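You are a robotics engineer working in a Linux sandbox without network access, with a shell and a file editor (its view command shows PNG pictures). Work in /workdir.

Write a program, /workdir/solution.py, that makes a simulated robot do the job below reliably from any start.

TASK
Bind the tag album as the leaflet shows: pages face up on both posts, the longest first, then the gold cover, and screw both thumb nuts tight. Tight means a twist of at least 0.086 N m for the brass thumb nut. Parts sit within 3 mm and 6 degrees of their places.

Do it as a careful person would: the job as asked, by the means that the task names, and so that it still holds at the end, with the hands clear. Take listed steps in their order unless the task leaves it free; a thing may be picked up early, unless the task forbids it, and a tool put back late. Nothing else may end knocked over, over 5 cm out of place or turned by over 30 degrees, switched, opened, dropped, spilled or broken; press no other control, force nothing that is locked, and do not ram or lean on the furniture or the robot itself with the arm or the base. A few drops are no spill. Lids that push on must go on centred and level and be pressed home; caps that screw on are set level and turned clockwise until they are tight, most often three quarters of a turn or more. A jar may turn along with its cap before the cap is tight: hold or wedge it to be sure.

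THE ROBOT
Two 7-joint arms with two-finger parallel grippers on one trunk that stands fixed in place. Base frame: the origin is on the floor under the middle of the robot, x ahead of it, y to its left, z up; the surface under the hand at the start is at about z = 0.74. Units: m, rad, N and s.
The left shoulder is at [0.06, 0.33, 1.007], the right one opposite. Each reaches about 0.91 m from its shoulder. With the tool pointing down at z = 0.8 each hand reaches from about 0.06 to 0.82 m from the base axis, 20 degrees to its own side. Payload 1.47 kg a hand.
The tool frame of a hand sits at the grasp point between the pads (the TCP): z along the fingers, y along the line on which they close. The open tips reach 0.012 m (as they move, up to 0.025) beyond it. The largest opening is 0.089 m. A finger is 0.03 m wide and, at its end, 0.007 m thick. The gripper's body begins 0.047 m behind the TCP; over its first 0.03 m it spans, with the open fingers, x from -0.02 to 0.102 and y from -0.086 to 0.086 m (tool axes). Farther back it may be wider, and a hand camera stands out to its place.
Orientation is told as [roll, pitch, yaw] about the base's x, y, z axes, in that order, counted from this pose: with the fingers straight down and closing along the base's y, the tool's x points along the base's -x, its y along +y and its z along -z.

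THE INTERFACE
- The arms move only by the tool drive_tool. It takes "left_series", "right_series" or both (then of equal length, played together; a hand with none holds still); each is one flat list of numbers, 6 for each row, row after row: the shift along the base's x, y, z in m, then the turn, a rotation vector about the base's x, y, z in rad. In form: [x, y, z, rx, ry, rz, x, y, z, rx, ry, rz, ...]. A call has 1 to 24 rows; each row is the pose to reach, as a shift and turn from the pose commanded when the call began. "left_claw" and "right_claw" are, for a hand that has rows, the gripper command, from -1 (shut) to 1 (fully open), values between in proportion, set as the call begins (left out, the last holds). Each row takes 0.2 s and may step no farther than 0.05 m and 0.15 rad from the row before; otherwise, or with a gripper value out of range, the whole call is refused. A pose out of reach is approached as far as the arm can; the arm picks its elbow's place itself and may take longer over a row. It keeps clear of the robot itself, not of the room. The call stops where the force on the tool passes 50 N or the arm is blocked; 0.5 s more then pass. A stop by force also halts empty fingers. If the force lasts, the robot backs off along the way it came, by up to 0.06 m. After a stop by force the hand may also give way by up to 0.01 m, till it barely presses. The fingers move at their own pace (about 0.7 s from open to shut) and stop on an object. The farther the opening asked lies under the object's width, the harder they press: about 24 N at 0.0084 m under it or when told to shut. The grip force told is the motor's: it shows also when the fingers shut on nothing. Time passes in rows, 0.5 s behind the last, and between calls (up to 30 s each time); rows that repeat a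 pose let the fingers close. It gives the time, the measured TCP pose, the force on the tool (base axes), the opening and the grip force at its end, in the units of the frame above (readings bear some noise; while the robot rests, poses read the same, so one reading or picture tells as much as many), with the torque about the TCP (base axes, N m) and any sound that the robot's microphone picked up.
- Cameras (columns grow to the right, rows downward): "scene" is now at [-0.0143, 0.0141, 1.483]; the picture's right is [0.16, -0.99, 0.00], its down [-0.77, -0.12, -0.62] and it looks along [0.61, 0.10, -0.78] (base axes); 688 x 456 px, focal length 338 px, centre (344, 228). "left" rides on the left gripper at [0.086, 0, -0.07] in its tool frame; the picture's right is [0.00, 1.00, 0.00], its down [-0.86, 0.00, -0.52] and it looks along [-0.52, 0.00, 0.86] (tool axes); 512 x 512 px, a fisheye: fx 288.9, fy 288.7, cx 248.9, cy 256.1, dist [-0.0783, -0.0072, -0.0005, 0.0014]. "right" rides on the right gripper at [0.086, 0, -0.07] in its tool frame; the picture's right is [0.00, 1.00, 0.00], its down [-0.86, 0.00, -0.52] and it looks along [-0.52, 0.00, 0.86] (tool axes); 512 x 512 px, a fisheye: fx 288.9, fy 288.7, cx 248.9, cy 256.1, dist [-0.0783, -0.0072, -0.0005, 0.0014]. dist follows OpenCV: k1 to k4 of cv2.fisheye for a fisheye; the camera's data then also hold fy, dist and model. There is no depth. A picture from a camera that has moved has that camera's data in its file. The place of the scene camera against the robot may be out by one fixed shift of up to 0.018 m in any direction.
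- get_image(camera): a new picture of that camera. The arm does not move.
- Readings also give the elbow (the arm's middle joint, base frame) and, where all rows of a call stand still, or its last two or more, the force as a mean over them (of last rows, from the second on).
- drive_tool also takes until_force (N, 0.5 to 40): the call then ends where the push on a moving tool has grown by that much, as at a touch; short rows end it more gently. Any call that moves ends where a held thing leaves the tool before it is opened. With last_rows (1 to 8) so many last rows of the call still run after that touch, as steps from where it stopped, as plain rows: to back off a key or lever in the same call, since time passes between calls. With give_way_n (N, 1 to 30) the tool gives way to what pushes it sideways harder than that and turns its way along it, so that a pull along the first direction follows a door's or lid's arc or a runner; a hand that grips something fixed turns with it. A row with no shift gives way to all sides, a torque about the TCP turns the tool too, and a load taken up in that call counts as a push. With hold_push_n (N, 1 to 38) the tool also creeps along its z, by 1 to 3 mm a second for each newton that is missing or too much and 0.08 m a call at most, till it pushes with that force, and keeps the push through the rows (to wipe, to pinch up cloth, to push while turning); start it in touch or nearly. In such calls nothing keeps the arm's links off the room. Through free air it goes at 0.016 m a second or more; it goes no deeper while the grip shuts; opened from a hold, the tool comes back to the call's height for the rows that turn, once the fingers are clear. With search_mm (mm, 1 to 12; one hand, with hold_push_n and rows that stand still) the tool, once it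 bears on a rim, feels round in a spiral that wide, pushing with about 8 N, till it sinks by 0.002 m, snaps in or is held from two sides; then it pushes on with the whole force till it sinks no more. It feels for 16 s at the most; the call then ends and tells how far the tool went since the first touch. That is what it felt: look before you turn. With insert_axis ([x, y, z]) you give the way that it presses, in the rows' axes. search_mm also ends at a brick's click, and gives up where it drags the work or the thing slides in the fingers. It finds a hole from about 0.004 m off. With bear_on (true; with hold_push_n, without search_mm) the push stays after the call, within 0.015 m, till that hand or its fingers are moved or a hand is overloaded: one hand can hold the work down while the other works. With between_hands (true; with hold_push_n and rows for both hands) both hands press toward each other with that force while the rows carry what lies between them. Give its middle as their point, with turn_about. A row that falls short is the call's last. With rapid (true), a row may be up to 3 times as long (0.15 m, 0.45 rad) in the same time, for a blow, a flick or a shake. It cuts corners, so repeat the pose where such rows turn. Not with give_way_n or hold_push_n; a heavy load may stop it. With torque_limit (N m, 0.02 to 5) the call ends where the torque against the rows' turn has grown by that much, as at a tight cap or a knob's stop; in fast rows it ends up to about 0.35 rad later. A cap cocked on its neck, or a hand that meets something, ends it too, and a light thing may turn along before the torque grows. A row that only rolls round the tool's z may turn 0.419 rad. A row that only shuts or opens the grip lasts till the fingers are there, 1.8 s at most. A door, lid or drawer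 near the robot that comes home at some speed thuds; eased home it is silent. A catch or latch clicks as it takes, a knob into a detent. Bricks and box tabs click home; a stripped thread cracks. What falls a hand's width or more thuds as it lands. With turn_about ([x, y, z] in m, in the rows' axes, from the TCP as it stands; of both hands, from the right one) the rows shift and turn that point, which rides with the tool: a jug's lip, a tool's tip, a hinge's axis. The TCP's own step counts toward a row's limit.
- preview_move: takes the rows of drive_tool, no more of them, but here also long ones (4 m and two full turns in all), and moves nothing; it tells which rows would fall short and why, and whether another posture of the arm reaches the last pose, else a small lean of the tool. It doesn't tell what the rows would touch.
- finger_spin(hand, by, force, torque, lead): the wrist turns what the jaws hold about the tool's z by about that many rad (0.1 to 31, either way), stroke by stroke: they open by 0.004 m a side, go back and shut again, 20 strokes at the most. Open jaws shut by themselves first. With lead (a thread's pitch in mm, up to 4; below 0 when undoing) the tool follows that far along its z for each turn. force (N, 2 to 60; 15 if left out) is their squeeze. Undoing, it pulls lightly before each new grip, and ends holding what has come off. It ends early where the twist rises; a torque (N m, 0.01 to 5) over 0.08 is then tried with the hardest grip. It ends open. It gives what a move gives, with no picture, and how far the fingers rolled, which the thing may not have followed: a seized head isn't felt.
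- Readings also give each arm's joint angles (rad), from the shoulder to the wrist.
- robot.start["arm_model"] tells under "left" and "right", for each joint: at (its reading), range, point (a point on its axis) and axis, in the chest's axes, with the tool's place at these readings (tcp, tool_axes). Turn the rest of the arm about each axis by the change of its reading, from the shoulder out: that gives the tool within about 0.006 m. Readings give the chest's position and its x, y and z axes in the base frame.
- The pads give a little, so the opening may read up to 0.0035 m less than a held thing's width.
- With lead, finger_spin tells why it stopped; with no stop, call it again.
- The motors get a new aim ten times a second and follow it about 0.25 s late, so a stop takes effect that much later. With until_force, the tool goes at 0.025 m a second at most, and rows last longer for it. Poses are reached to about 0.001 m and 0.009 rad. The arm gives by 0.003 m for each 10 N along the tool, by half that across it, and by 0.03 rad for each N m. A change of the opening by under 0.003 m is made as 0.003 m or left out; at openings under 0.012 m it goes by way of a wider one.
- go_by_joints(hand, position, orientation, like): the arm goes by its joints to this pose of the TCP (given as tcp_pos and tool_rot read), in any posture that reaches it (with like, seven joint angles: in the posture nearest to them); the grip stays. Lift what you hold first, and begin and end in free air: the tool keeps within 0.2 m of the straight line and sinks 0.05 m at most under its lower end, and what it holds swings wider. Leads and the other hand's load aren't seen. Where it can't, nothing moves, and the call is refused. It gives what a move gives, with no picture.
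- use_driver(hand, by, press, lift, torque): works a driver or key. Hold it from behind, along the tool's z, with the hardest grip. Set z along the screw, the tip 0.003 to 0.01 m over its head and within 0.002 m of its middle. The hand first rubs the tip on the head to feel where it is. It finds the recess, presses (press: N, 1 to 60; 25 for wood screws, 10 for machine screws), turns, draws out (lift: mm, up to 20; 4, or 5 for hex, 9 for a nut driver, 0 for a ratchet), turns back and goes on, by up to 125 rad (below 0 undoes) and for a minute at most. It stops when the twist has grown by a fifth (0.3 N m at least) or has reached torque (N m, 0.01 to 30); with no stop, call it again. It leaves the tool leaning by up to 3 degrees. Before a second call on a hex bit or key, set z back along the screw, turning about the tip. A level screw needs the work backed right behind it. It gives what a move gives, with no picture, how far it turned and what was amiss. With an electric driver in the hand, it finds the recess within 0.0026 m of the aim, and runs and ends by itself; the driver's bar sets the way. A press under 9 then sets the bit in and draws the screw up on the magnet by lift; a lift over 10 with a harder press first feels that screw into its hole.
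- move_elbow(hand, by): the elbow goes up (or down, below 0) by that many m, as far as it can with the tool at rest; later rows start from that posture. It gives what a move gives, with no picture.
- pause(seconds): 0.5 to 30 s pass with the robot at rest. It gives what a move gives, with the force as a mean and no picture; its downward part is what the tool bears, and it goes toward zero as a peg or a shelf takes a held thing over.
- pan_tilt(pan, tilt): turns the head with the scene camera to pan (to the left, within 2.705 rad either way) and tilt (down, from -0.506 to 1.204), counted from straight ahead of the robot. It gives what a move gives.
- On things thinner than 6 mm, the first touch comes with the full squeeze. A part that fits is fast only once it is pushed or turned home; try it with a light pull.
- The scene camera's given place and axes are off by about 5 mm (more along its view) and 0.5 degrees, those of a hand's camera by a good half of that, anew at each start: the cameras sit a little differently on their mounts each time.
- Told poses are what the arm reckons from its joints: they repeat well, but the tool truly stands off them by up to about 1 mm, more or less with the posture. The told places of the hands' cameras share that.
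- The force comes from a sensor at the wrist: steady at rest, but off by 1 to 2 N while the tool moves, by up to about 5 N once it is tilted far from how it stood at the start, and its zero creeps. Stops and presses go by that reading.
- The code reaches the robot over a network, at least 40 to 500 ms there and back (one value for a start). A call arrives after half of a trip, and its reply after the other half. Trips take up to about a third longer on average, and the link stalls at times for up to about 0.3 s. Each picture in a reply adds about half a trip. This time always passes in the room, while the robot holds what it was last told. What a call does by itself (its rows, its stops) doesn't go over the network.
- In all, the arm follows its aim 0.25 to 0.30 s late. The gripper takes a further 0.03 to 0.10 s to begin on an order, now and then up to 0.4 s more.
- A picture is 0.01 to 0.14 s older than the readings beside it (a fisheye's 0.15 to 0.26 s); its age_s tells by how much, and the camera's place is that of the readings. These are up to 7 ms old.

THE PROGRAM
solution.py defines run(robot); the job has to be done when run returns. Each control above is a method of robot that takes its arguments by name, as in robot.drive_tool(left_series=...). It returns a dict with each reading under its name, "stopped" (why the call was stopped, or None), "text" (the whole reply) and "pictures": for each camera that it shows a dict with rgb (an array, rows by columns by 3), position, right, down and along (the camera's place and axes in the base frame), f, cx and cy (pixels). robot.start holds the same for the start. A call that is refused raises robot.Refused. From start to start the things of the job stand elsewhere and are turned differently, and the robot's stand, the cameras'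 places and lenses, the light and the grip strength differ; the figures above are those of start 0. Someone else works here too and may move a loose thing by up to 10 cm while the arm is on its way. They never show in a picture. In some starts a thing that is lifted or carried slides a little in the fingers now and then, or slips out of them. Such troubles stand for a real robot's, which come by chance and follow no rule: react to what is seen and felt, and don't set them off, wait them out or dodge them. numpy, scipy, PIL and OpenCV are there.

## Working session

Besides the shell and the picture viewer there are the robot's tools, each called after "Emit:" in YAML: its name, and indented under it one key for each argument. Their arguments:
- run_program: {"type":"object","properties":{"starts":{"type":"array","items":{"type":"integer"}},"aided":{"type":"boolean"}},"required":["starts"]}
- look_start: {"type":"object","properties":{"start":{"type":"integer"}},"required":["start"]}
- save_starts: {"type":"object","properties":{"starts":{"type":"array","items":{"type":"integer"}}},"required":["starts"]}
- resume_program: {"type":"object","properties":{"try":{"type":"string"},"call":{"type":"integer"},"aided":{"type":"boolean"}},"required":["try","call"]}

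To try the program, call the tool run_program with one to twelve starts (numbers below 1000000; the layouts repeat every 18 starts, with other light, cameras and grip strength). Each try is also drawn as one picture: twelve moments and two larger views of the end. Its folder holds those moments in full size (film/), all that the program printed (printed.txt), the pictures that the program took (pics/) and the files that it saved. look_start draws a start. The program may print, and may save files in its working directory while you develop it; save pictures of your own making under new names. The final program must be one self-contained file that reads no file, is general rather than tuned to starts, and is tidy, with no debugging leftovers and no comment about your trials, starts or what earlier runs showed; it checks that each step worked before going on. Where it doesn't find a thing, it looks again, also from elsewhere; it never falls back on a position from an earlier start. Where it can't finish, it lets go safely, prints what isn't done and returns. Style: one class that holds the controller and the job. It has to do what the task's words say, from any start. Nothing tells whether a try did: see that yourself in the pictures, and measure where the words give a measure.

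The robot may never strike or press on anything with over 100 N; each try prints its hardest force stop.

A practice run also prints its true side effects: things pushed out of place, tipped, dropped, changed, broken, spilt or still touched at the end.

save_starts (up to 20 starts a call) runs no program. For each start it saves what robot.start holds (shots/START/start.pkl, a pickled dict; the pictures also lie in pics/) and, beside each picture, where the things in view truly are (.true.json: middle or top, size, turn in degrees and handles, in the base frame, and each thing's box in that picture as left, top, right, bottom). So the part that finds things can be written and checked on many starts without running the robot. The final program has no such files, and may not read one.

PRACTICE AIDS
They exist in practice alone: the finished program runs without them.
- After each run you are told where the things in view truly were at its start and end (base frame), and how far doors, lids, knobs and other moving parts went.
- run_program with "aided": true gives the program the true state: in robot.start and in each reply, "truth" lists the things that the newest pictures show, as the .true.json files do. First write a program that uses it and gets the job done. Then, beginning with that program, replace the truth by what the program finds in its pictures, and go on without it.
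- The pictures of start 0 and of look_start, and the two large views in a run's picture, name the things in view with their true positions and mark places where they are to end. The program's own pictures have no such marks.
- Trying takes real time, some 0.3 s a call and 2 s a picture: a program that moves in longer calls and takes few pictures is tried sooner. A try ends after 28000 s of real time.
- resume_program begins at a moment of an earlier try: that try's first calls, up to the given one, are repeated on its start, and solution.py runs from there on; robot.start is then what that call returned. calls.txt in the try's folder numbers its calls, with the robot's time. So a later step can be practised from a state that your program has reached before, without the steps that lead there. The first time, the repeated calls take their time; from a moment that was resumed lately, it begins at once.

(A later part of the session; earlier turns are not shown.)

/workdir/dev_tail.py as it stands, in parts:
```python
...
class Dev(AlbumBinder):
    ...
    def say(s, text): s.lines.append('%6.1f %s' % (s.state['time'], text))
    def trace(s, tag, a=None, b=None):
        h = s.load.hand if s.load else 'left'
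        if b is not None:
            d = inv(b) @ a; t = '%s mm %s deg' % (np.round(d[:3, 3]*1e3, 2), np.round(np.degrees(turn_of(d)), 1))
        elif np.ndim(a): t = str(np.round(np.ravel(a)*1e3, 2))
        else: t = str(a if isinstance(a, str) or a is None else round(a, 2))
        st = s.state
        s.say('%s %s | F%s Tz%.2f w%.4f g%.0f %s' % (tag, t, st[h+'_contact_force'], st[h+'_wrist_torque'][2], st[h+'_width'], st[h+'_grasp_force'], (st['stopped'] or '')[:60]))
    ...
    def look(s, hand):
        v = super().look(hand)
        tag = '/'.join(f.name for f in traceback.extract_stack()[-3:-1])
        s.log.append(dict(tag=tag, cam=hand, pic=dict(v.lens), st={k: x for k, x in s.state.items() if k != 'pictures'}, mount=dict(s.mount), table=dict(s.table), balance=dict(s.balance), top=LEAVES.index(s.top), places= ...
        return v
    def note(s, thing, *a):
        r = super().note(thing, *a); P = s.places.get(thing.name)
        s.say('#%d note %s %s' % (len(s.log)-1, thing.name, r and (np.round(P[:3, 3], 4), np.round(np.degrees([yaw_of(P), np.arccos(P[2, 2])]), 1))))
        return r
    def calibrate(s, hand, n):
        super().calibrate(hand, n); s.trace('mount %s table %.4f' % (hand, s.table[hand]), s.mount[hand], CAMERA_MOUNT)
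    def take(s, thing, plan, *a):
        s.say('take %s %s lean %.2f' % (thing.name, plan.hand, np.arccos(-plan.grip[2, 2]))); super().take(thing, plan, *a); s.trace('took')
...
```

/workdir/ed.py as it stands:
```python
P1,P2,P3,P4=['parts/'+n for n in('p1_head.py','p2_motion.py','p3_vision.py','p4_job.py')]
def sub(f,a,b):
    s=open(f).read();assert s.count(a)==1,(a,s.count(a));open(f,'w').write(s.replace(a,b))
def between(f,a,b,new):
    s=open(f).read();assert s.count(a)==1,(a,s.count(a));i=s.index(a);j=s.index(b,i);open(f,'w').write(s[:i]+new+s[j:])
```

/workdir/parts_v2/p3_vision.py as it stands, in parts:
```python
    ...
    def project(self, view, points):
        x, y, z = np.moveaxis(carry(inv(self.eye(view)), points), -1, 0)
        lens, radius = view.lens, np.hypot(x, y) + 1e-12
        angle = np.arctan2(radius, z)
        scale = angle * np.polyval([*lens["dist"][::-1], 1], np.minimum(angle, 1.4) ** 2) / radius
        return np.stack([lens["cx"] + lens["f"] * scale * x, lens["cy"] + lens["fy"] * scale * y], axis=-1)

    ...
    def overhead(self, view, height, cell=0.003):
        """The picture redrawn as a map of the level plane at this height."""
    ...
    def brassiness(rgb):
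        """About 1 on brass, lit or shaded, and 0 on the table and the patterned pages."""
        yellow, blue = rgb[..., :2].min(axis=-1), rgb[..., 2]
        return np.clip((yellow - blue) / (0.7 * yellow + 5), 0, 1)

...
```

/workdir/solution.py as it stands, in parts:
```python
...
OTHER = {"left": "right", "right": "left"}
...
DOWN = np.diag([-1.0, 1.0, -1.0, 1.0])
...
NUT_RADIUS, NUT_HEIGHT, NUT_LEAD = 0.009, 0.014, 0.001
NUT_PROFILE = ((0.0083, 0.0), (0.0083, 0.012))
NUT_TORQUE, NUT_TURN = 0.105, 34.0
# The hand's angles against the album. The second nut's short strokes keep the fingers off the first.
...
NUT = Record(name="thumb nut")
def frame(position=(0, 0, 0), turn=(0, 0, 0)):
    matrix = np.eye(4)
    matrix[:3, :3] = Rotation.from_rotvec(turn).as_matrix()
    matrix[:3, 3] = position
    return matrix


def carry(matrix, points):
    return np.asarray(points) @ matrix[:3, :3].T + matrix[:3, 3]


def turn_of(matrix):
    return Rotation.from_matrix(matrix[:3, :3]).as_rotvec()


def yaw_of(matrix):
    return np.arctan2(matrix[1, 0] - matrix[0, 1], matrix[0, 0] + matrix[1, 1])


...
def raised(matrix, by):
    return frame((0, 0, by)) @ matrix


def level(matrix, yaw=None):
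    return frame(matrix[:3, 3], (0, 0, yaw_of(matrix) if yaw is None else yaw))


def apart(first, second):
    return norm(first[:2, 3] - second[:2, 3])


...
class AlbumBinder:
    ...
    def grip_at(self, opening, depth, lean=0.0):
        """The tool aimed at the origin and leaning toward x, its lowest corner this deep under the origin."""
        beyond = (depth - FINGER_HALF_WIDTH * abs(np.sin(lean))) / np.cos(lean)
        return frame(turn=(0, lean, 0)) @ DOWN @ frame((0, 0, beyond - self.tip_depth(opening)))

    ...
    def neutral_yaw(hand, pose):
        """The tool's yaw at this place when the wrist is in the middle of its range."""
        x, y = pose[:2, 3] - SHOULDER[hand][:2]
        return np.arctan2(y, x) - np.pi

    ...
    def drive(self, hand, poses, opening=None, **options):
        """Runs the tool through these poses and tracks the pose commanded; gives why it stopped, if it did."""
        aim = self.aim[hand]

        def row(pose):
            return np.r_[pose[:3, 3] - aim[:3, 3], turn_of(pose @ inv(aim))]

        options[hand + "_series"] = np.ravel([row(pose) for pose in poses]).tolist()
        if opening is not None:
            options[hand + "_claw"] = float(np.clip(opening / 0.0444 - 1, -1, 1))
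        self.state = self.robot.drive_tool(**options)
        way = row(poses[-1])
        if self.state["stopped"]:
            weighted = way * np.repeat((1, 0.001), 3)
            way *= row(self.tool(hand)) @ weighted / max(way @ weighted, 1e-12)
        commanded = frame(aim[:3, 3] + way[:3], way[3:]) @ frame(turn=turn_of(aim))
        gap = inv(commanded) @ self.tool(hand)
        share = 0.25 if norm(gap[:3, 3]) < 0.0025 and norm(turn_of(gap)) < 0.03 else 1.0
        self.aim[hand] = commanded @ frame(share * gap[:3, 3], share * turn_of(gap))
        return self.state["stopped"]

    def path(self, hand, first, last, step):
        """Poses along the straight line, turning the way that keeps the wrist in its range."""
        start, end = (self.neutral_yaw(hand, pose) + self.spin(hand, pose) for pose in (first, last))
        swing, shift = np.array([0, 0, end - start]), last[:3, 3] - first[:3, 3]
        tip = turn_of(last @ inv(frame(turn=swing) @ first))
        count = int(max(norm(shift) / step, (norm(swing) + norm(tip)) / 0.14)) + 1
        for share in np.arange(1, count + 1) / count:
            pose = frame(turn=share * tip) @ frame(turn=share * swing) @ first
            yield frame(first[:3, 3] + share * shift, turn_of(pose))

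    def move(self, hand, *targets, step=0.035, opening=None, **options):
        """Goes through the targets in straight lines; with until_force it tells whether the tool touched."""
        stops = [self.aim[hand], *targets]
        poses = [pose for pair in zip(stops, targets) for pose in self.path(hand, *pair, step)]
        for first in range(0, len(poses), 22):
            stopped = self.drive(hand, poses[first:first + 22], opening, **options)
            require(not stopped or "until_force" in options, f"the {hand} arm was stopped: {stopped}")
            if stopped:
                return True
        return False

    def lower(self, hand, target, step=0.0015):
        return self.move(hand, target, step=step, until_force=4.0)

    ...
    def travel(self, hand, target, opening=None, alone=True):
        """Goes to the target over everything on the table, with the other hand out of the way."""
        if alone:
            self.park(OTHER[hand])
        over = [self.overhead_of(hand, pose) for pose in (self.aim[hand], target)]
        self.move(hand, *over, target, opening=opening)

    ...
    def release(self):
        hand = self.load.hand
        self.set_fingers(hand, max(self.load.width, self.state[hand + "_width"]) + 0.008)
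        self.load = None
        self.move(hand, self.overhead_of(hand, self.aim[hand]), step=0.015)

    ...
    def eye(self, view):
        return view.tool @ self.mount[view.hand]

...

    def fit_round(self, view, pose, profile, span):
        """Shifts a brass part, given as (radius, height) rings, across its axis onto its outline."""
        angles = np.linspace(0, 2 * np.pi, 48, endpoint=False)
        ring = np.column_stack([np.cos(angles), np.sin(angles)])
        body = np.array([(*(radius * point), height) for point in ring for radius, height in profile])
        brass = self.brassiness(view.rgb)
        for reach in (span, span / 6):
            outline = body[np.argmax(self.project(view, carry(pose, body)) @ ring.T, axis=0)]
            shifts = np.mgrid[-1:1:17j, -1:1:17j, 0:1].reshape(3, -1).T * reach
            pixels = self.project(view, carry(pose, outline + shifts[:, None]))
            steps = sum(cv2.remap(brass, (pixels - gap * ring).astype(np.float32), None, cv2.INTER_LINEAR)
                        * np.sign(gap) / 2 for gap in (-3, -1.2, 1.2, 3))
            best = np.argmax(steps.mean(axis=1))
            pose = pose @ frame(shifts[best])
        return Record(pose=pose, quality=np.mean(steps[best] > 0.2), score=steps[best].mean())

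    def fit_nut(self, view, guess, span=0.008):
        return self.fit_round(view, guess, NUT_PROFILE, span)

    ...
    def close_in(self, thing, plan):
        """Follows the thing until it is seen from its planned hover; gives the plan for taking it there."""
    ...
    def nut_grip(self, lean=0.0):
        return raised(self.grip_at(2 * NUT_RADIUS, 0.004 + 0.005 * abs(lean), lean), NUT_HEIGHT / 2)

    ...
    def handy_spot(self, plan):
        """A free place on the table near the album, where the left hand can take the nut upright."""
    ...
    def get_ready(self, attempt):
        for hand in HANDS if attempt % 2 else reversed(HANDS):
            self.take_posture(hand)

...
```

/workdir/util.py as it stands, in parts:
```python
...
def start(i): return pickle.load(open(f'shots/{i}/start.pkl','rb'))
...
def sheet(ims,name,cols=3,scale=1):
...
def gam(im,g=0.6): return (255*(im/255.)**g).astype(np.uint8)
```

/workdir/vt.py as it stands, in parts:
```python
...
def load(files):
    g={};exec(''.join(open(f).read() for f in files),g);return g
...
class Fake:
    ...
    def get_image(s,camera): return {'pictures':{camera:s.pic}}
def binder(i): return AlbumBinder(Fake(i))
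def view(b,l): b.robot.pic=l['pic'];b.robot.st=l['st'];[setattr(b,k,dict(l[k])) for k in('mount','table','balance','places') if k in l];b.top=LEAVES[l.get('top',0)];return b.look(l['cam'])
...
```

View /workdir/my/side.png

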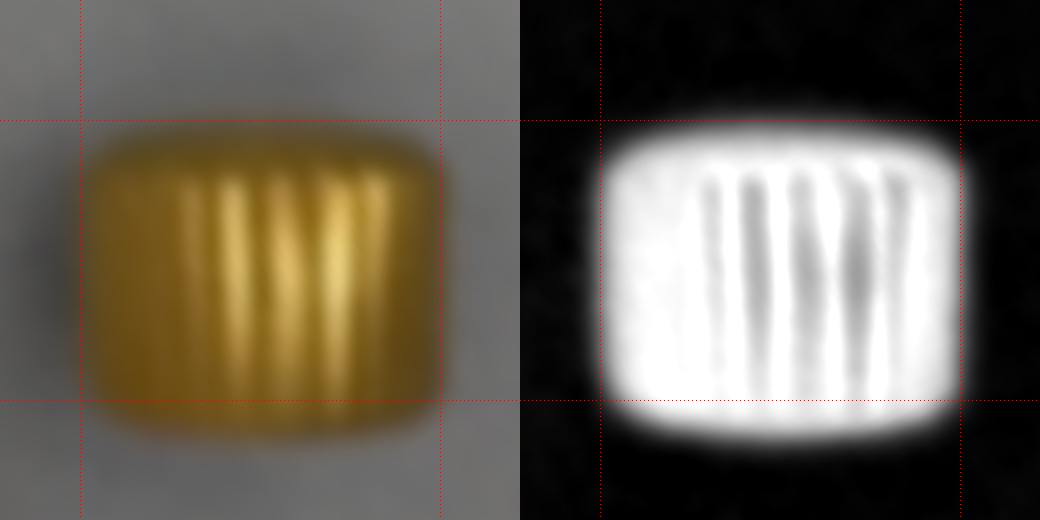

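```bash
cd /workdir && export OMP_NUM_THREADS=1 OPENBLAS_NUM_THREADS=1 && python3 - <<'E'
from ed import *
between(P2,'''        way = row(poses[-1])
''','''    def path(''','''        stopped, way = self.state["stopped"], row(poses[-1])
        if stopped:
            weighted = way * np.repeat((1, 0.001), 3)
            way *= row(self.tool(hand)) @ weighted / max(way @ weighted, 1e-12)
            self.aim[OTHER[hand]] = self.tool(OTHER[hand])
        self.aim[hand] = frame(aim[:3, 3] + way[:3], way[3:]) @ frame(turn=turn_of(aim))
        if stopped:
            self.correct_aim(hand)
        return stopped

    def correct_aim(self, hand):
        """Draws the pose held to be commanded toward the measured one, all the way if they are far apart."""
        gap = inv(self.aim[hand]) @ self.tool(hand)
        share = 0.25 if norm(gap[:3, 3]) < 0.0025 and norm(turn_of(gap)) < 0.03 else 1.0
        self.aim[hand] = self.aim[hand] @ frame(share * gap[:3, 3], share * turn_of(gap))

''')
sub(P2,'''            if stopped:
                return True
        return False
''','''            if stopped:
                return True
        self.correct_aim(hand)
        return False
''')
sub(P3,'''    def fit_round(self, view, pose, profile, span):
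        """Shifts a brass part, given as (radius, height) rings, across its axis onto its outline."""''','''    def fit_round(self, view, pose, profile, span, posture=STANDING):
        """Shifts a brass part, given as (radius, height) rings, in the pose's plane onto its outline."""''')
sub(P3,'''body = np.array([(*(radius * point), height) for point in ring for radius, height in profile])''','''body = carry(posture, [(*(radius * point), height) for point in ring for radius, height in profile])''')
sub(P1,'''NUT_TORQUE, NUT_TURN''','''STANDING = np.eye(4)
LYING = np.array([[0, 0, 1, -0.006], [0, 1, 0, 0], [-1, 0, 0, NUT_RADIUS], [0, 0, 0, 1]])
NUT_TORQUE, NUT_TURN''')
E
cat > fresh.py <<'E'
"""usage: fresh.py body.py -> solution.py running body(s) from the start"""
import sys,glob
src=''.join(open(f).read() for f in sorted(glob.glob('parts/p*.py'))+['dev_tail.py'])
src+='''
def run(robot):
    s=Dev(robot)
    try: body(s)
    finally:
        pickle.dump(s.log, open('log.pkl', 'wb')); open('trace.txt', 'w').write('\\n'.join(s.lines)+'\\n')
def tru(s,cam,*keys):
    r=s.robot.get_image(camera=cam);T=r['truth'];T=T['things'] if isinstance(T,dict) else T
    s.say('   truth '+' | '.join('%s %s %s tilt %s'%(t['name'][:10],t['centre'],t.get('yaw'),t.get('tilt')) for t in T if any(k in t['name'] for k in keys)));return [t for t in T if any(k in t['name'] for k in keys)]
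'''+open(sys.argv[1]).read()
open('solution.py','w').write(src);compile(src,'s','exec')
E
cat > e3.py <<'E'
def body(s):
    s.get_ready(0);s.calibrate('left',0);s.table['right']=s.table['left']
    H='left';s.note(NUT,s.views)
    plan=s.close_in(NUT,s.plan_nut);H=plan.hand
    spot=(s.handy_spot(plan)@inv(plan.grip))[:3,3];spot[2]=s.table[H]
    yaw=s.neutral_yaw(H,frame(spot));P=frame(spot,(0,0,yaw));s.say('spot %s yaw %.2f'%(spot,yaw))
    nut=level(s.places[NUT.name],yaw_of(plan.grip@DOWN))
    for k in range(4):
        plan.grip=frame((-.006,0,.002))@s.grip_at(.018,0)
        s.places[NUT.name]=nut;s.travel(H,raised(nut@plan.grip,.05),.03);s.take(NUT,plan,.018,0)
        tool=P@frame((0,0,.001))@s.grip_at(.018,0,1.1)
        s.travel(H,raised(tool,.015));s.say('touch %s'%s.lower(H,tool));s.trace('down',s.tool(H),tool)
        s.robot.get_image(camera='scene');tru(s,H,'nut')
        s.release()
        s.travel(H,raised(P@s.nut_grip()@frame((-.06,0,0)),.05),.06)
        v=s.look(H);T=tru(s,H,'nut');c=min((np.array(t['centre']) for t in T),key=lambda c:norm(c-spot));c[2]=spot[2]
        nut=frame(c,(0,0,yaw))
        if k%2==0:
            f=max((s.fit_round(v,frame(c,(0,0,yaw+a)),NUT_PROFILE,.008,LYING) for a in np.arange(-1.5,1.5,.1)),key=lambda f:f.score)
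            s.say('lying %.2f yaw %.2f; standing %.2f'%(f.score,yaw_of(f.pose),s.fit_nut(v,nut).score));nut=f.pose
        for a in (0,2.7):
            s.travel(H,raised(nut@frame(turn=(0,0,a))@s.nut_grip()@frame((.02,0,0)),.03),.06);s.look(H)
        T=tru(s,H,'nut');nut[:2,3]=min((np.array(t['centre']) for t in T),key=lambda c:norm(c-spot))[:2]
E
python3 fresh.py e3.py
```

```text
(no output)
```

Emit:
run_program:
  starts: [0,1,5]
  aided: true

```text
start 0: the program ran to its end; ended at 210 s after 119 calls; force stops 0; side effects: none; picture: runs/015_start0/film.png
truly, at the start (base frame, m): album back middle [0.605, 0.097, 0.751], turned -59.0 degrees; red album page middle [0.541, -0.122, 0.757], turned -98.0 degrees; green album page middle [0.719, 0.261, 0.757], turned -88.0 degrees; white album page middle [0.547, 0.254, 0.757], turned -88.0 degrees; blue album page middle [0.712, -0.145, 0.757], turned -98.0 degrees; pink album page middle [0.633, 0.257, 0.757], turned -88.0 degrees; gold album cover middle [0.626, -0.133, 0.757], turned -98.0 degrees; brass thumb nut middle [0.39, 0.074, 0.747], turned 51.0 degrees; brass thumb nut middle [0.642, -0.026, 0.747], turned 168.0 degrees; page rest middle [0.633, 0.257, 0.748], turned -88.0 degrees; white joy topper middle [0.555, -0.29, 0.765], turned -90.0 degrees; page rest middle [0.626, -0.133, 0.748], turned -98.0 degrees; rainbow trimmings board middle [0.64, -0.29, 0.751], turned -90.0 degrees; silver jewel middle [0.63, -0.33, 0.765], turned -90.0 degrees; thick rainbow tag middle [0.705, -0.257, 0.763], turned -90.0 degrees; berry sprig middle [0.685, -0.33, 0.765], turned -90.0 degrees
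truly, at the end (base frame, m): album back middle [0.605, 0.097, 0.751], turned -59.0 degrees; red album page middle [0.541, -0.122, 0.757], turned -98.0 degrees; green album page middle [0.719, 0.261, 0.757], turned -88.0 degrees; white album page middle [0.547, 0.254, 0.757], turned -88.0 degrees; blue album page middle [0.712, -0.145, 0.757], turned -98.0 degrees; pink album page middle [0.633, 0.257, 0.757], turned -88.0 degrees; gold album cover middle [0.626, -0.133, 0.757], turned -98.0 degrees; brass thumb nut middle [0.39, 0.074, 0.747], turned 51.0 degrees; brass thumb nut middle [0.472, 0.151, 0.747], turned -82.0 degrees; page rest middle [0.633, 0.257, 0.748], turned -88.0 degrees; white joy topper middle [0.555, -0.29, 0.765], turned -90.0 degrees; silver jewel middle [0.63, -0.33, 0.765], turned -90.0 degrees; page rest middle [0.626, -0.133, 0.748], turned -98.0 degrees; rainbow trimmings board middle [0.64, -0.29, 0.751], turned -90.0 degrees; berry sprig middle [0.685, -0.33, 0.765], turned -90.0 degrees; burgundy trimmings board middle [0.64, -0.66, 0.751], turned -90.0 degrees

start 1: the program ran to its end; ended at 228 s after 119 calls; force stops 0; side effects: none; picture: runs/015_start1/film.png
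truly, at the start (base frame, m): album back middle [0.57, 0.098, 0.751], turned -95.0 degrees; red album page middle [0.507, -0.119, 0.757], turned -90.0 degrees; green album page middle [0.66, 0.279, 0.757], turned -90.0 degrees; white album page middle [0.488, 0.28, 0.757], turned -90.0 degrees; blue album page middle [0.679, -0.118, 0.757], turned -90.0 degrees; pink album page middle [0.574, 0.279, 0.757], turned -90.0 degrees; gold album cover middle [0.593, -0.119, 0.757], turned -90.0 degrees; brass thumb nut middle [0.479, 0.038, 0.747], turned -18.0 degrees; brass thumb nut middle [0.616, -0.195, 0.747], turned 153.0 degrees; page rest middle [0.574, 0.279, 0.748], turned -90.0 degrees; white joy topper middle [0.505, -0.29, 0.765], turned -90.0 degrees; silver jewel middle [0.58, -0.33, 0.765], turned -90.0 degrees; page rest middle [0.593, -0.119, 0.748], turned -90.0 degrees; rainbow trimmings board middle [0.59, -0.29, 0.751], turned -90.0 degrees; thick rainbow tag middle [0.655, -0.257, 0.763], turned -90.0 degrees; berry sprig middle [0.635, -0.329, 0.765], turned -90.0 degrees
truly, at the end (base frame, m): album back middle [0.57, 0.098, 0.751], turned -95.0 degrees; red album page middle [0.507, -0.119, 0.757], turned -90.0 degrees; green album page middle [0.66, 0.279, 0.757], turned -90.0 degrees; white album page middle [0.488, 0.28, 0.757], turned -90.0 degrees; blue album page middle [0.679, -0.118, 0.757], turned -90.0 degrees; pink album page middle [0.574, 0.279, 0.757], turned -90.0 degrees; gold album cover middle [0.593, -0.119, 0.757], turned -90.0 degrees; brass thumb nut middle [0.467, 0.176, 0.749], turned -109.0 degrees; brass thumb nut middle [0.616, -0.195, 0.747], turned 153.0 degrees; page rest middle [0.574, 0.279, 0.748],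 turned -90.0 degrees; white joy topper middle [0.505, -0.29, 0.765], turned -90.0 degrees; silver jewel middle [0.58, -0.33, 0.765], turned -90.0 degrees; rainbow trimmings board middle [0.59, -0.29, 0.751], turned -90.0 degrees; berry sprig middle [0.635, -0.329, 0.765], turned -90.0 degrees; burgundy trimmings board middle [0.59, -0.66, 0.751], turned -90.0 degrees; sample card middle [0.685, -0.475, 0.745], turned -90.0 degrees

start 5: the program crashed; ended at 91 s after 36 calls; force stops 0; side effects: none; picture: runs/015_start5/film.png
truly, at the start (base frame, m): album back middle [0.61, 0.007, 0.751], turned -82.0 degrees; red album page middle [0.446, -0.172, 0.757], turned -91.0 degrees; green album page middle [0.704, 0.182, 0.757], turned -92.0 degrees; white album page middle [0.532, 0.188, 0.757], turned -92.0 degrees; blue album page middle [0.618, -0.176, 0.757], turned -91.0 degrees; pink album page middle [0.618, 0.185, 0.757], turned -92.0 degrees; gold album cover middle [0.532, -0.174, 0.757], turned -91.0 degrees; brass thumb nut middle [0.771, 0.042, 0.747], turned -113.0 degrees; brass thumb nut middle [0.505, 0.031, 0.747], turned -162.0 degrees; page rest middle [0.532, -0.174, 0.748], turned -91.0 degrees; white joy topper middle [0.555, -0.34, 0.765], turned -90.0 degrees; rainbow trimmings board middle [0.64, -0.34, 0.751], turned -90.0 degrees; thick rainbow tag middle [0.705, -0.307, 0.763], turned -90.0 degrees; berry sprig middle [0.685, -0.379, 0.765], turned -90.0 degrees; page rest middle [0.618, 0.185, 0.748], turned -92.0 degrees; fir sprig middle [0.74, -0.378, 0.765], turned -90.0 degrees
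truly, at the end (base frame, m): album back middle [0.61, 0.007, 0.751], turned -82.0 degrees; red album page middle [0.446, -0.172, 0.757], turned -91.0 degrees; green album page middle [0.704, 0.182, 0.757], turned -92.0 degrees; white album page middle [0.532, 0.188, 0.757], turned -92.0 degrees; blue album page middle [0.618, -0.176, 0.757], turned -91.0 degrees; pink album page middle [0.618, 0.185, 0.757], turned -92.0 degrees; gold album cover middle [0.532, -0.174, 0.757], turned -91.0 degrees; brass thumb nut middle [0.771, 0.042, 0.747], turned -113.0 degrees; brass thumb nut middle [0.505, 0.031, 0.747], turned -162.0 degrees; album leaflet middle [0.909, -0.067, 0.873], turned -87.0 degrees; page rest middle [0.618, 0.185, 0.748], turned -92.0 degrees; white joy topper middle [0.555, -0.34, 0.765], turned -90.0 degrees; silver jewel middle [0.63, -0.38, 0.765], turned -90.0 degrees; rainbow trimmings board middle [0.64, -0.34, 0.751], turned -90.0 degrees; berry sprig middle [0.685, -0.379, 0.765], turned -90.0 degrees; page rest middle [0.532, -0.174, 0.748], turned -91.0 degrees
Traceback (most recent call last):
  File "solution.py", line 898, in run
    try: body(s)
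         ~~~~^^^
  File "solution.py", line 913, in body
    s.places[NUT.name]=nut;s.travel(H,raised(nut@plan.grip,.05),.03);s.take(NUT,plan,.018,0)
                                                                     ~~~~~~^^^^^^^^^^^^^^^^^
  File "solution.py", line 884, in take
    s.say('take %s %s lean %.2f' % (thing.name, plan.hand, np.arccos(-plan.grip[2, 2]))); super().take(thing, plan, *a); s.trace('took')
                                                                                          ~~~~~~~~~~~~^^^^^^^^^^^^^^^^^
  File "solution.py", line 614, in take
    require(self.tool(plan.hand)[2, 3] - target[2, 3] < 0.004, f"something is in the way at the {thing.name}")
    ~~~~~~~^^^^^^^^^^^^^^^^^^^^^^^^^^^^^^^^^^^^^^^^^^^^^^^^^^^^^^^^^^^^^^^^^^^^^^^^^^^^^^^^^^^^^^^^^^^^^^^^^^^
  File "solution.py", line 87, in require
    raise RuntimeError(trouble)
RuntimeError: something is in the way at the thumb nut
```

```bash
cd /workdir && export OMP_NUM_THREADS=1 OPENBLAS_NUM_THREADS=1 && for s in 0 1; do grep -v -E "note|took|take" runs/015_start$s/trace.txt | cut -c1-170; done; cat > t18.py <<'E'
from vt import *
ims=[]
for r in sys.argv[1:]:
  L=pickle.load(open(f'runs/{r}/log.pkl','rb'));b=binder(0)
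  for i,l in enumerate(L):
    if 'body' not in l['tag'].split('/')[-1]: continue
    v=view(b,l);g=b.overhead(v,.747);br=cv2.GaussianBlur(b.brassiness(g.rgb)*g.clear,(0,0),1.5)*(norm(g.points[...,:2]-v.tool[:2,3],axis=2)<.08)
    c=g.points[np.unravel_index(br.argmax(),br.shape)];p=b.project(v,np.array([c]))[0].astype(int)
    im=v.lens['rgb'][max(0,p[1]-30):p[1]+30,max(0,p[0]-30):p[0]+30]
    ims.append(cv2.resize(gam(im,.8),None,fx=3.5,fy=3.5,interpolation=cv2.INTER_CUBIC))
sheet(ims,'side',6)
E
python3 t18.py 015_start0 015_start1
```

```text
  73.8 mount left table 0.7397 [ 2.13 -2.42 -1.3 ] mm [0.  0.1 0. ] deg | F[-0.2, -0.5, 0.2] Tz0.00 w0.0887 g0 
  89.1 spot [0.50598311 0.13409013 0.73974636] yaw -3.56
 102.3    drive left gap [20.5  1.3 -8.2] {} F[0.1, 0.2, -0.5] None
 104.4    drive left gap [23.7  1.2 -9. ] {'until_force': 4.0} F[0.2, -0.6, -0.6] None
 105.9    drive left gap [24.6  1.  -9.2] {'until_force': 4.0} F[0.7, -0.2, -0.3] None
 105.9 touch False
 105.9 down [24.59  1.   -9.18] mm [ 0.1 -1.  -0.6] deg | F[0.7, -0.2, -0.3] Tz-0.02 w0.0177 g24 
 105.9    truth brass thum [0.39, 0.074, 0.747] 51.0 tilt 0 | brass thum [0.478, 0.146, 0.778] 61.0 tilt 62
 112.9    truth brass thum [0.39, 0.074, 0.747] 51.0 tilt 0 | brass thum [0.394, 0.145, 0.749] -123.0 tilt 90
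 112.9 lying 0.67 yaw 2.63; standing 0.65
 122.8    truth brass thum [0.39, 0.074, 0.747] 51.0 tilt 0 | brass thum [0.394, 0.145, 0.749] -123.0 tilt 90
 139.1 touch False
 139.1 down [ 0.33 -0.09 -0.19] mm [ 0.1 -0.1 -0.1] deg | F[0.1, -0.1, -0.1] Tz0.00 w0.0177 g24 
 139.1    truth brass thum [0.39, 0.074, 0.747] 51.0 tilt 0 | brass thum [0.473, 0.148, 0.752] -124.0 tilt 153
 146.8    truth brass thum [0.39, 0.074, 0.747] 51.0 tilt 0 | brass thum [0.468, 0.155, 0.747] -131.0 tilt 180
 152.5    drive left gap [-23.6   6.1  -7.3] {} F[-0.2, -0.1, -0.5] None
 153.7    truth brass thum [0.39, 0.074, 0.747] 51.0 tilt 0 | brass thum [0.468, 0.155, 0.747] -131.0 tilt 180
 167.0 touch False
 167.0 down [-0.07  0.1   0.35] mm [ 0.  -0.3  0. ] deg | F[0.4, -0.3, 0.1] Tz0.02 w0.0180 g24 
 167.0    truth brass thum [0.39, 0.074, 0.747] 51.0 tilt 0 | brass thum [0.475, 0.148, 0.751] -122.0 tilt 117
 174.1    truth brass thum [0.39, 0.074, 0.747] 51.0 tilt 0 | brass thum [0.467, 0.15, 0.749] -117.0 tilt 90
 174.1 lying 0.64 yaw 2.73; standing 0.58
 180.2    drive left gap [-23.8   6.   -7.5] {} F[0.0, -0.2, -0.3] None
 181.4    truth brass thum [0.39, 0.074, 0.747] 51.0 tilt 0 | brass thum [0.467, 0.15, 0.749] -117.0 tilt 90
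 194.7 touch False
 194.7 down [0.32 0.73 0.22] mm [ 0.1 -0.2  0.2] deg | F[0.4, -0.3, -0.8] Tz0.00 w0.0177 g24 
 194.7    truth brass thum [0.39, 0.074, 0.747] 51.0 tilt 0 | brass thum [0.473, 0.147, 0.752] -83.0 tilt 27
 201.9    truth brass thum [0.39, 0.074, 0.747] 51.0 tilt 0 | brass thum [0.472, 0.151, 0.747] -82.0 tilt 0
 207.9    drive left gap [-23.5   5.8  -7.4] {} F[0.3, -0.2, -0.4] None
 209.1    truth brass thum [0.39, 0.074, 0.747] 51.0 tilt 0 | brass thum [0.472, 0.151, 0.747] -82.0 tilt 0
  74.9 mount left table 0.7404 [ 1.26  0.53 -1.81] mm [-0.2  0.1  0. ] deg | F[0.0, -0.4, -0.3] Tz0.01 w0.0888 g0 
  90.3 spot [0.50535223 0.16556757 0.74035403] yaw -3.50
 103.4    drive left gap [21.1  1.4 -9.9] {} F[0.4, -0.3, 0.6] None
 105.3    drive left gap [ 24.3   1.5 -10.9] {'until_force': 4.0} F[0.4, -0.2, 0.5] None
 107.0    drive left gap [ 26.1   2.1 -10.3] {'until_force': 4.0} F[0.3, -0.2, 0.4] None
 107.0 touch False
 107.0 down [ 26.12   2.11 -10.34] mm [ 0.3 -1.5 -1.1] deg | F[0.3, -0.2, 0.4] Tz0.01 w0.0176 g28 
 107.0    truth brass thum [0.476, 0.174, 0.779] -118.0 tilt 62 | brass thum [0.616, -0.195, 0.747] 153.0 tilt 0
 114.3    truth brass thum [0.455, 0.18, 0.747] -95.0 tilt 180 | brass thum [0.616, -0.195, 0.747] 153.0 tilt 0
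 114.3 lying 0.57 yaw 2.99; standing 0.64
 124.7    truth brass thum [0.455, 0.18, 0.747] -95.0 tilt 180 | brass thum [0.616, -0.195, 0.747] 153.0 tilt 0
 142.1 touch False
 142.1 down [-0.06  0.55 -0.06] mm [ 0.   0.2 -0.1] deg | F[0.0, -0.1, 3.4] Tz0.00 w0.0180 g28 
 142.1    truth brass thum [0.474, 0.177, 0.751] -108.0 tilt 117 | brass thum [0.616, -0.195, 0.747] 153.0 tilt 0
 149.7    truth brass thum [0.468, 0.184, 0.749] -112.0 tilt 90 | brass thum [0.616, -0.195, 0.747] 153.0 tilt 0
 159.6    truth brass thum [0.468, 0.184, 0.749] -112.0 tilt 90 | brass thum [0.616, -0.195, 0.747] 153.0 tilt 0
 175.7 touch False
 175.7 down [-0.18 -0.31  0.36] mm [-0.2 -0.1  0. ] deg | F[0.7, -0.3, 0.9] Tz0.01 w0.0176 g28 
 175.7    truth brass thum [0.473, 0.178, 0.752] -142.0 tilt 27 | brass thum [0.616, -0.195, 0.747] 153.0 tilt 0
 183.3    truth brass thum [0.465, 0.18, 0.747] -136.0 tilt 0 | brass thum [0.616, -0.195, 0.747] 153.0 tilt 0
 183.3 lying 0.57 yaw 2.59; standing 0.66
 193.6    truth brass thum [0.465, 0.18, 0.747] -136.0 tilt 0 | brass thum [0.616, -0.195, 0.747] 153.0 tilt 0
 210.2 touch False
 210.2 down [ 0.39 -0.42  0.39] mm [ 0.1  0.  -0.2] deg | F[0.5, -0.1, 0.7] Tz0.00 w0.0176 g28 
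 210.2    truth brass thum [0.475, 0.177, 0.751] -117.0 tilt 63 | brass thum [0.616, -0.195, 0.747] 153.0 tilt 0
 217.8    truth brass thum [0.467, 0.176, 0.749] -109.0 tilt 90 | brass thum [0.616, -0.195, 0.747] 153.0 tilt 0
 227.8    truth brass thum [0.467, 0.176, 0.749] -109.0 tilt 90 | brass thum [0.616, -0.195, 0.747] 153.0 tilt 0
```

View /workdir/my/side.png

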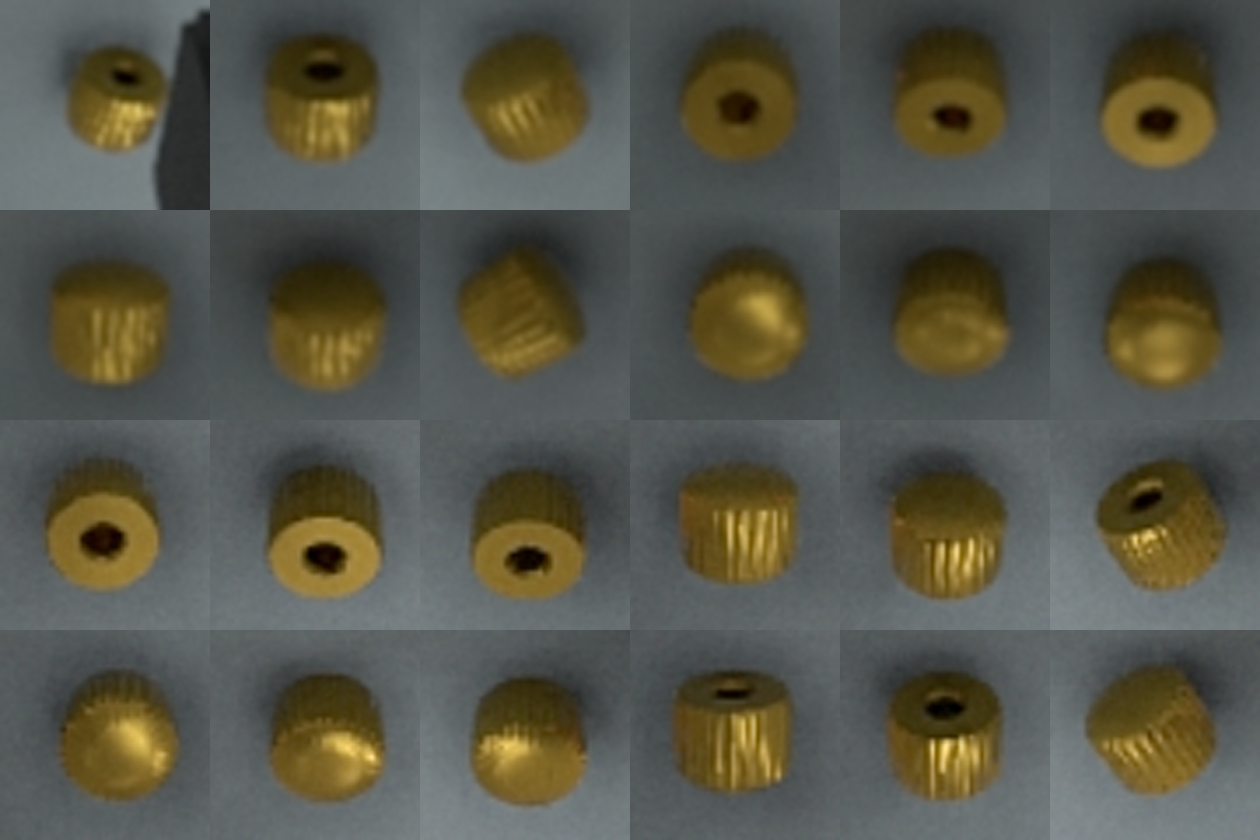

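```bash
cd /workdir
sed -n 30,42p runs/015_start0/calls.txt; python3 - <<'E'
import pickle
for l in pickle.load(open('/workdir/runs/015_start0/log.pkl','rb'))[8:]:
    print(l['st']['time'],l['st']['left_tcp_pos'],l['st']['left_tool_rot'],l['st']['left_joint angles'],l['st']['left_elbow'])
import sys;sys.path.insert(0,'/workdir')
from util import *
for j in start(0)['arm_model']['left']['joints']:print(j)
E
```

```text
30 74.0 s get_image
31 87.9 s drive_tool
32 89.1 s pause
33 89.2 s get_image
34 91.1 s drive_tool
35 92.2 s drive_tool
36 94.1 s drive_tool
37 95.8 s drive_tool
38 100.9 s drive_tool
39 102.3 s drive_tool
40 104.4 s drive_tool
41 105.9 s drive_tool
42 106.0 s get_image
73.8 [0.5468, 0.174, 0.8148] [0.005, 0.401, -1.533] [0.178, 0.49, 0.307, 1.861, -0.565, 1.089, 2.41] [0.237, 0.2819, 1.2419]
89.1 [0.6391, -0.0587, 0.8173] [0.002, -0.002, -1.568] [0.386, 1.037, 0.414, 0.951, -0.377, 1.216, 2.316] [0.3081, 0.2061, 1.115]
112.9 [0.4508, 0.158, 0.8168] [0.0, 0.0, 2.728] [-0.998, 0.96, 1.524, 2.299, -1.115, 1.148, 0.771] [0.235, 0.5049, 1.1729]
116.4 [0.4114, 0.1348, 0.7968] [0.0, 0.0, 2.628] [-0.962, 0.976, 1.511, 2.389, -1.173, 1.112, 0.803] [0.2431, 0.4998, 1.1693]
122.8 [0.3829, 0.1611, 0.797] [0.0, 0.003, -0.957] [-1.141, 0.222, 1.576, 2.608, -0.417, 0.579, 2.974] [0.1339, 0.3661, 1.2929]
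146.8 [0.4509, 0.1582, 0.8174] [0.004, -0.002, 2.724] [-1.902, -1.007, 1.824, 1.869, -2.07, -1.208, 2.262] [0.191, 0.1059, 1.1521]
149.9 [0.4862, 0.1472, 0.7977] [0.004, -0.002, 2.724] [-2.023, -1.096, 1.897, 1.682, -2.033, -1.234, 2.32] [0.2221, 0.1102, 1.1262]
153.7 [0.475, 0.1562, 0.8049] [0.005, 0.004, -2.634] [-1.925, -1.541, 1.48, 1.805, -1.616, -1.649, 3.06] [0.2109, 0.074, 1.0199]
174.1 [0.451, 0.1582, 0.8175] [-0.002, -0.002, 2.723] [-1.883, -1.063, 1.775, 1.873, -2.023, -1.251, 2.234] [0.1889, 0.0972, 1.14]
177.6 [0.4847, 0.1415, 0.797] [-0.002, -0.002, 2.732] [-1.988, -1.159, 1.834, 1.684, -1.97, -1.285, 2.313] [0.2181, 0.1, 1.1119]
181.4 [0.4734, 0.1507, 0.8048] [0.004, 0.001, -2.647] [-1.915, -1.541, 1.482, 1.798, -1.618, -1.649, 3.061] [0.208, 0.0719, 1.0209]
201.9 [0.4507, 0.1579, 0.8172] [0.0, 0.002, 2.726] [-1.878, -1.066, 1.77, 1.881, -2.012, -1.251, 2.232] [0.1879, 0.096, 1.1399]
205.2 [0.4903, 0.1426, 0.7973] [0.0, 0.002, 2.728] [-2.004, -1.169, 1.833, 1.663, -1.962, -1.293, 2.309] [0.222, 0.1021, 1.1091]
209.1 [0.4788, 0.1523, 0.805] [0.007, 0.002, -2.648] [-1.934, -1.541, 1.482, 1.777, -1.611, -1.651, 3.063] [0.2131, 0.0753, 1.0199]Traceback (most recent call last):
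  File "<stdin>", line 6, in <module>
KeyError: 'joints'
```

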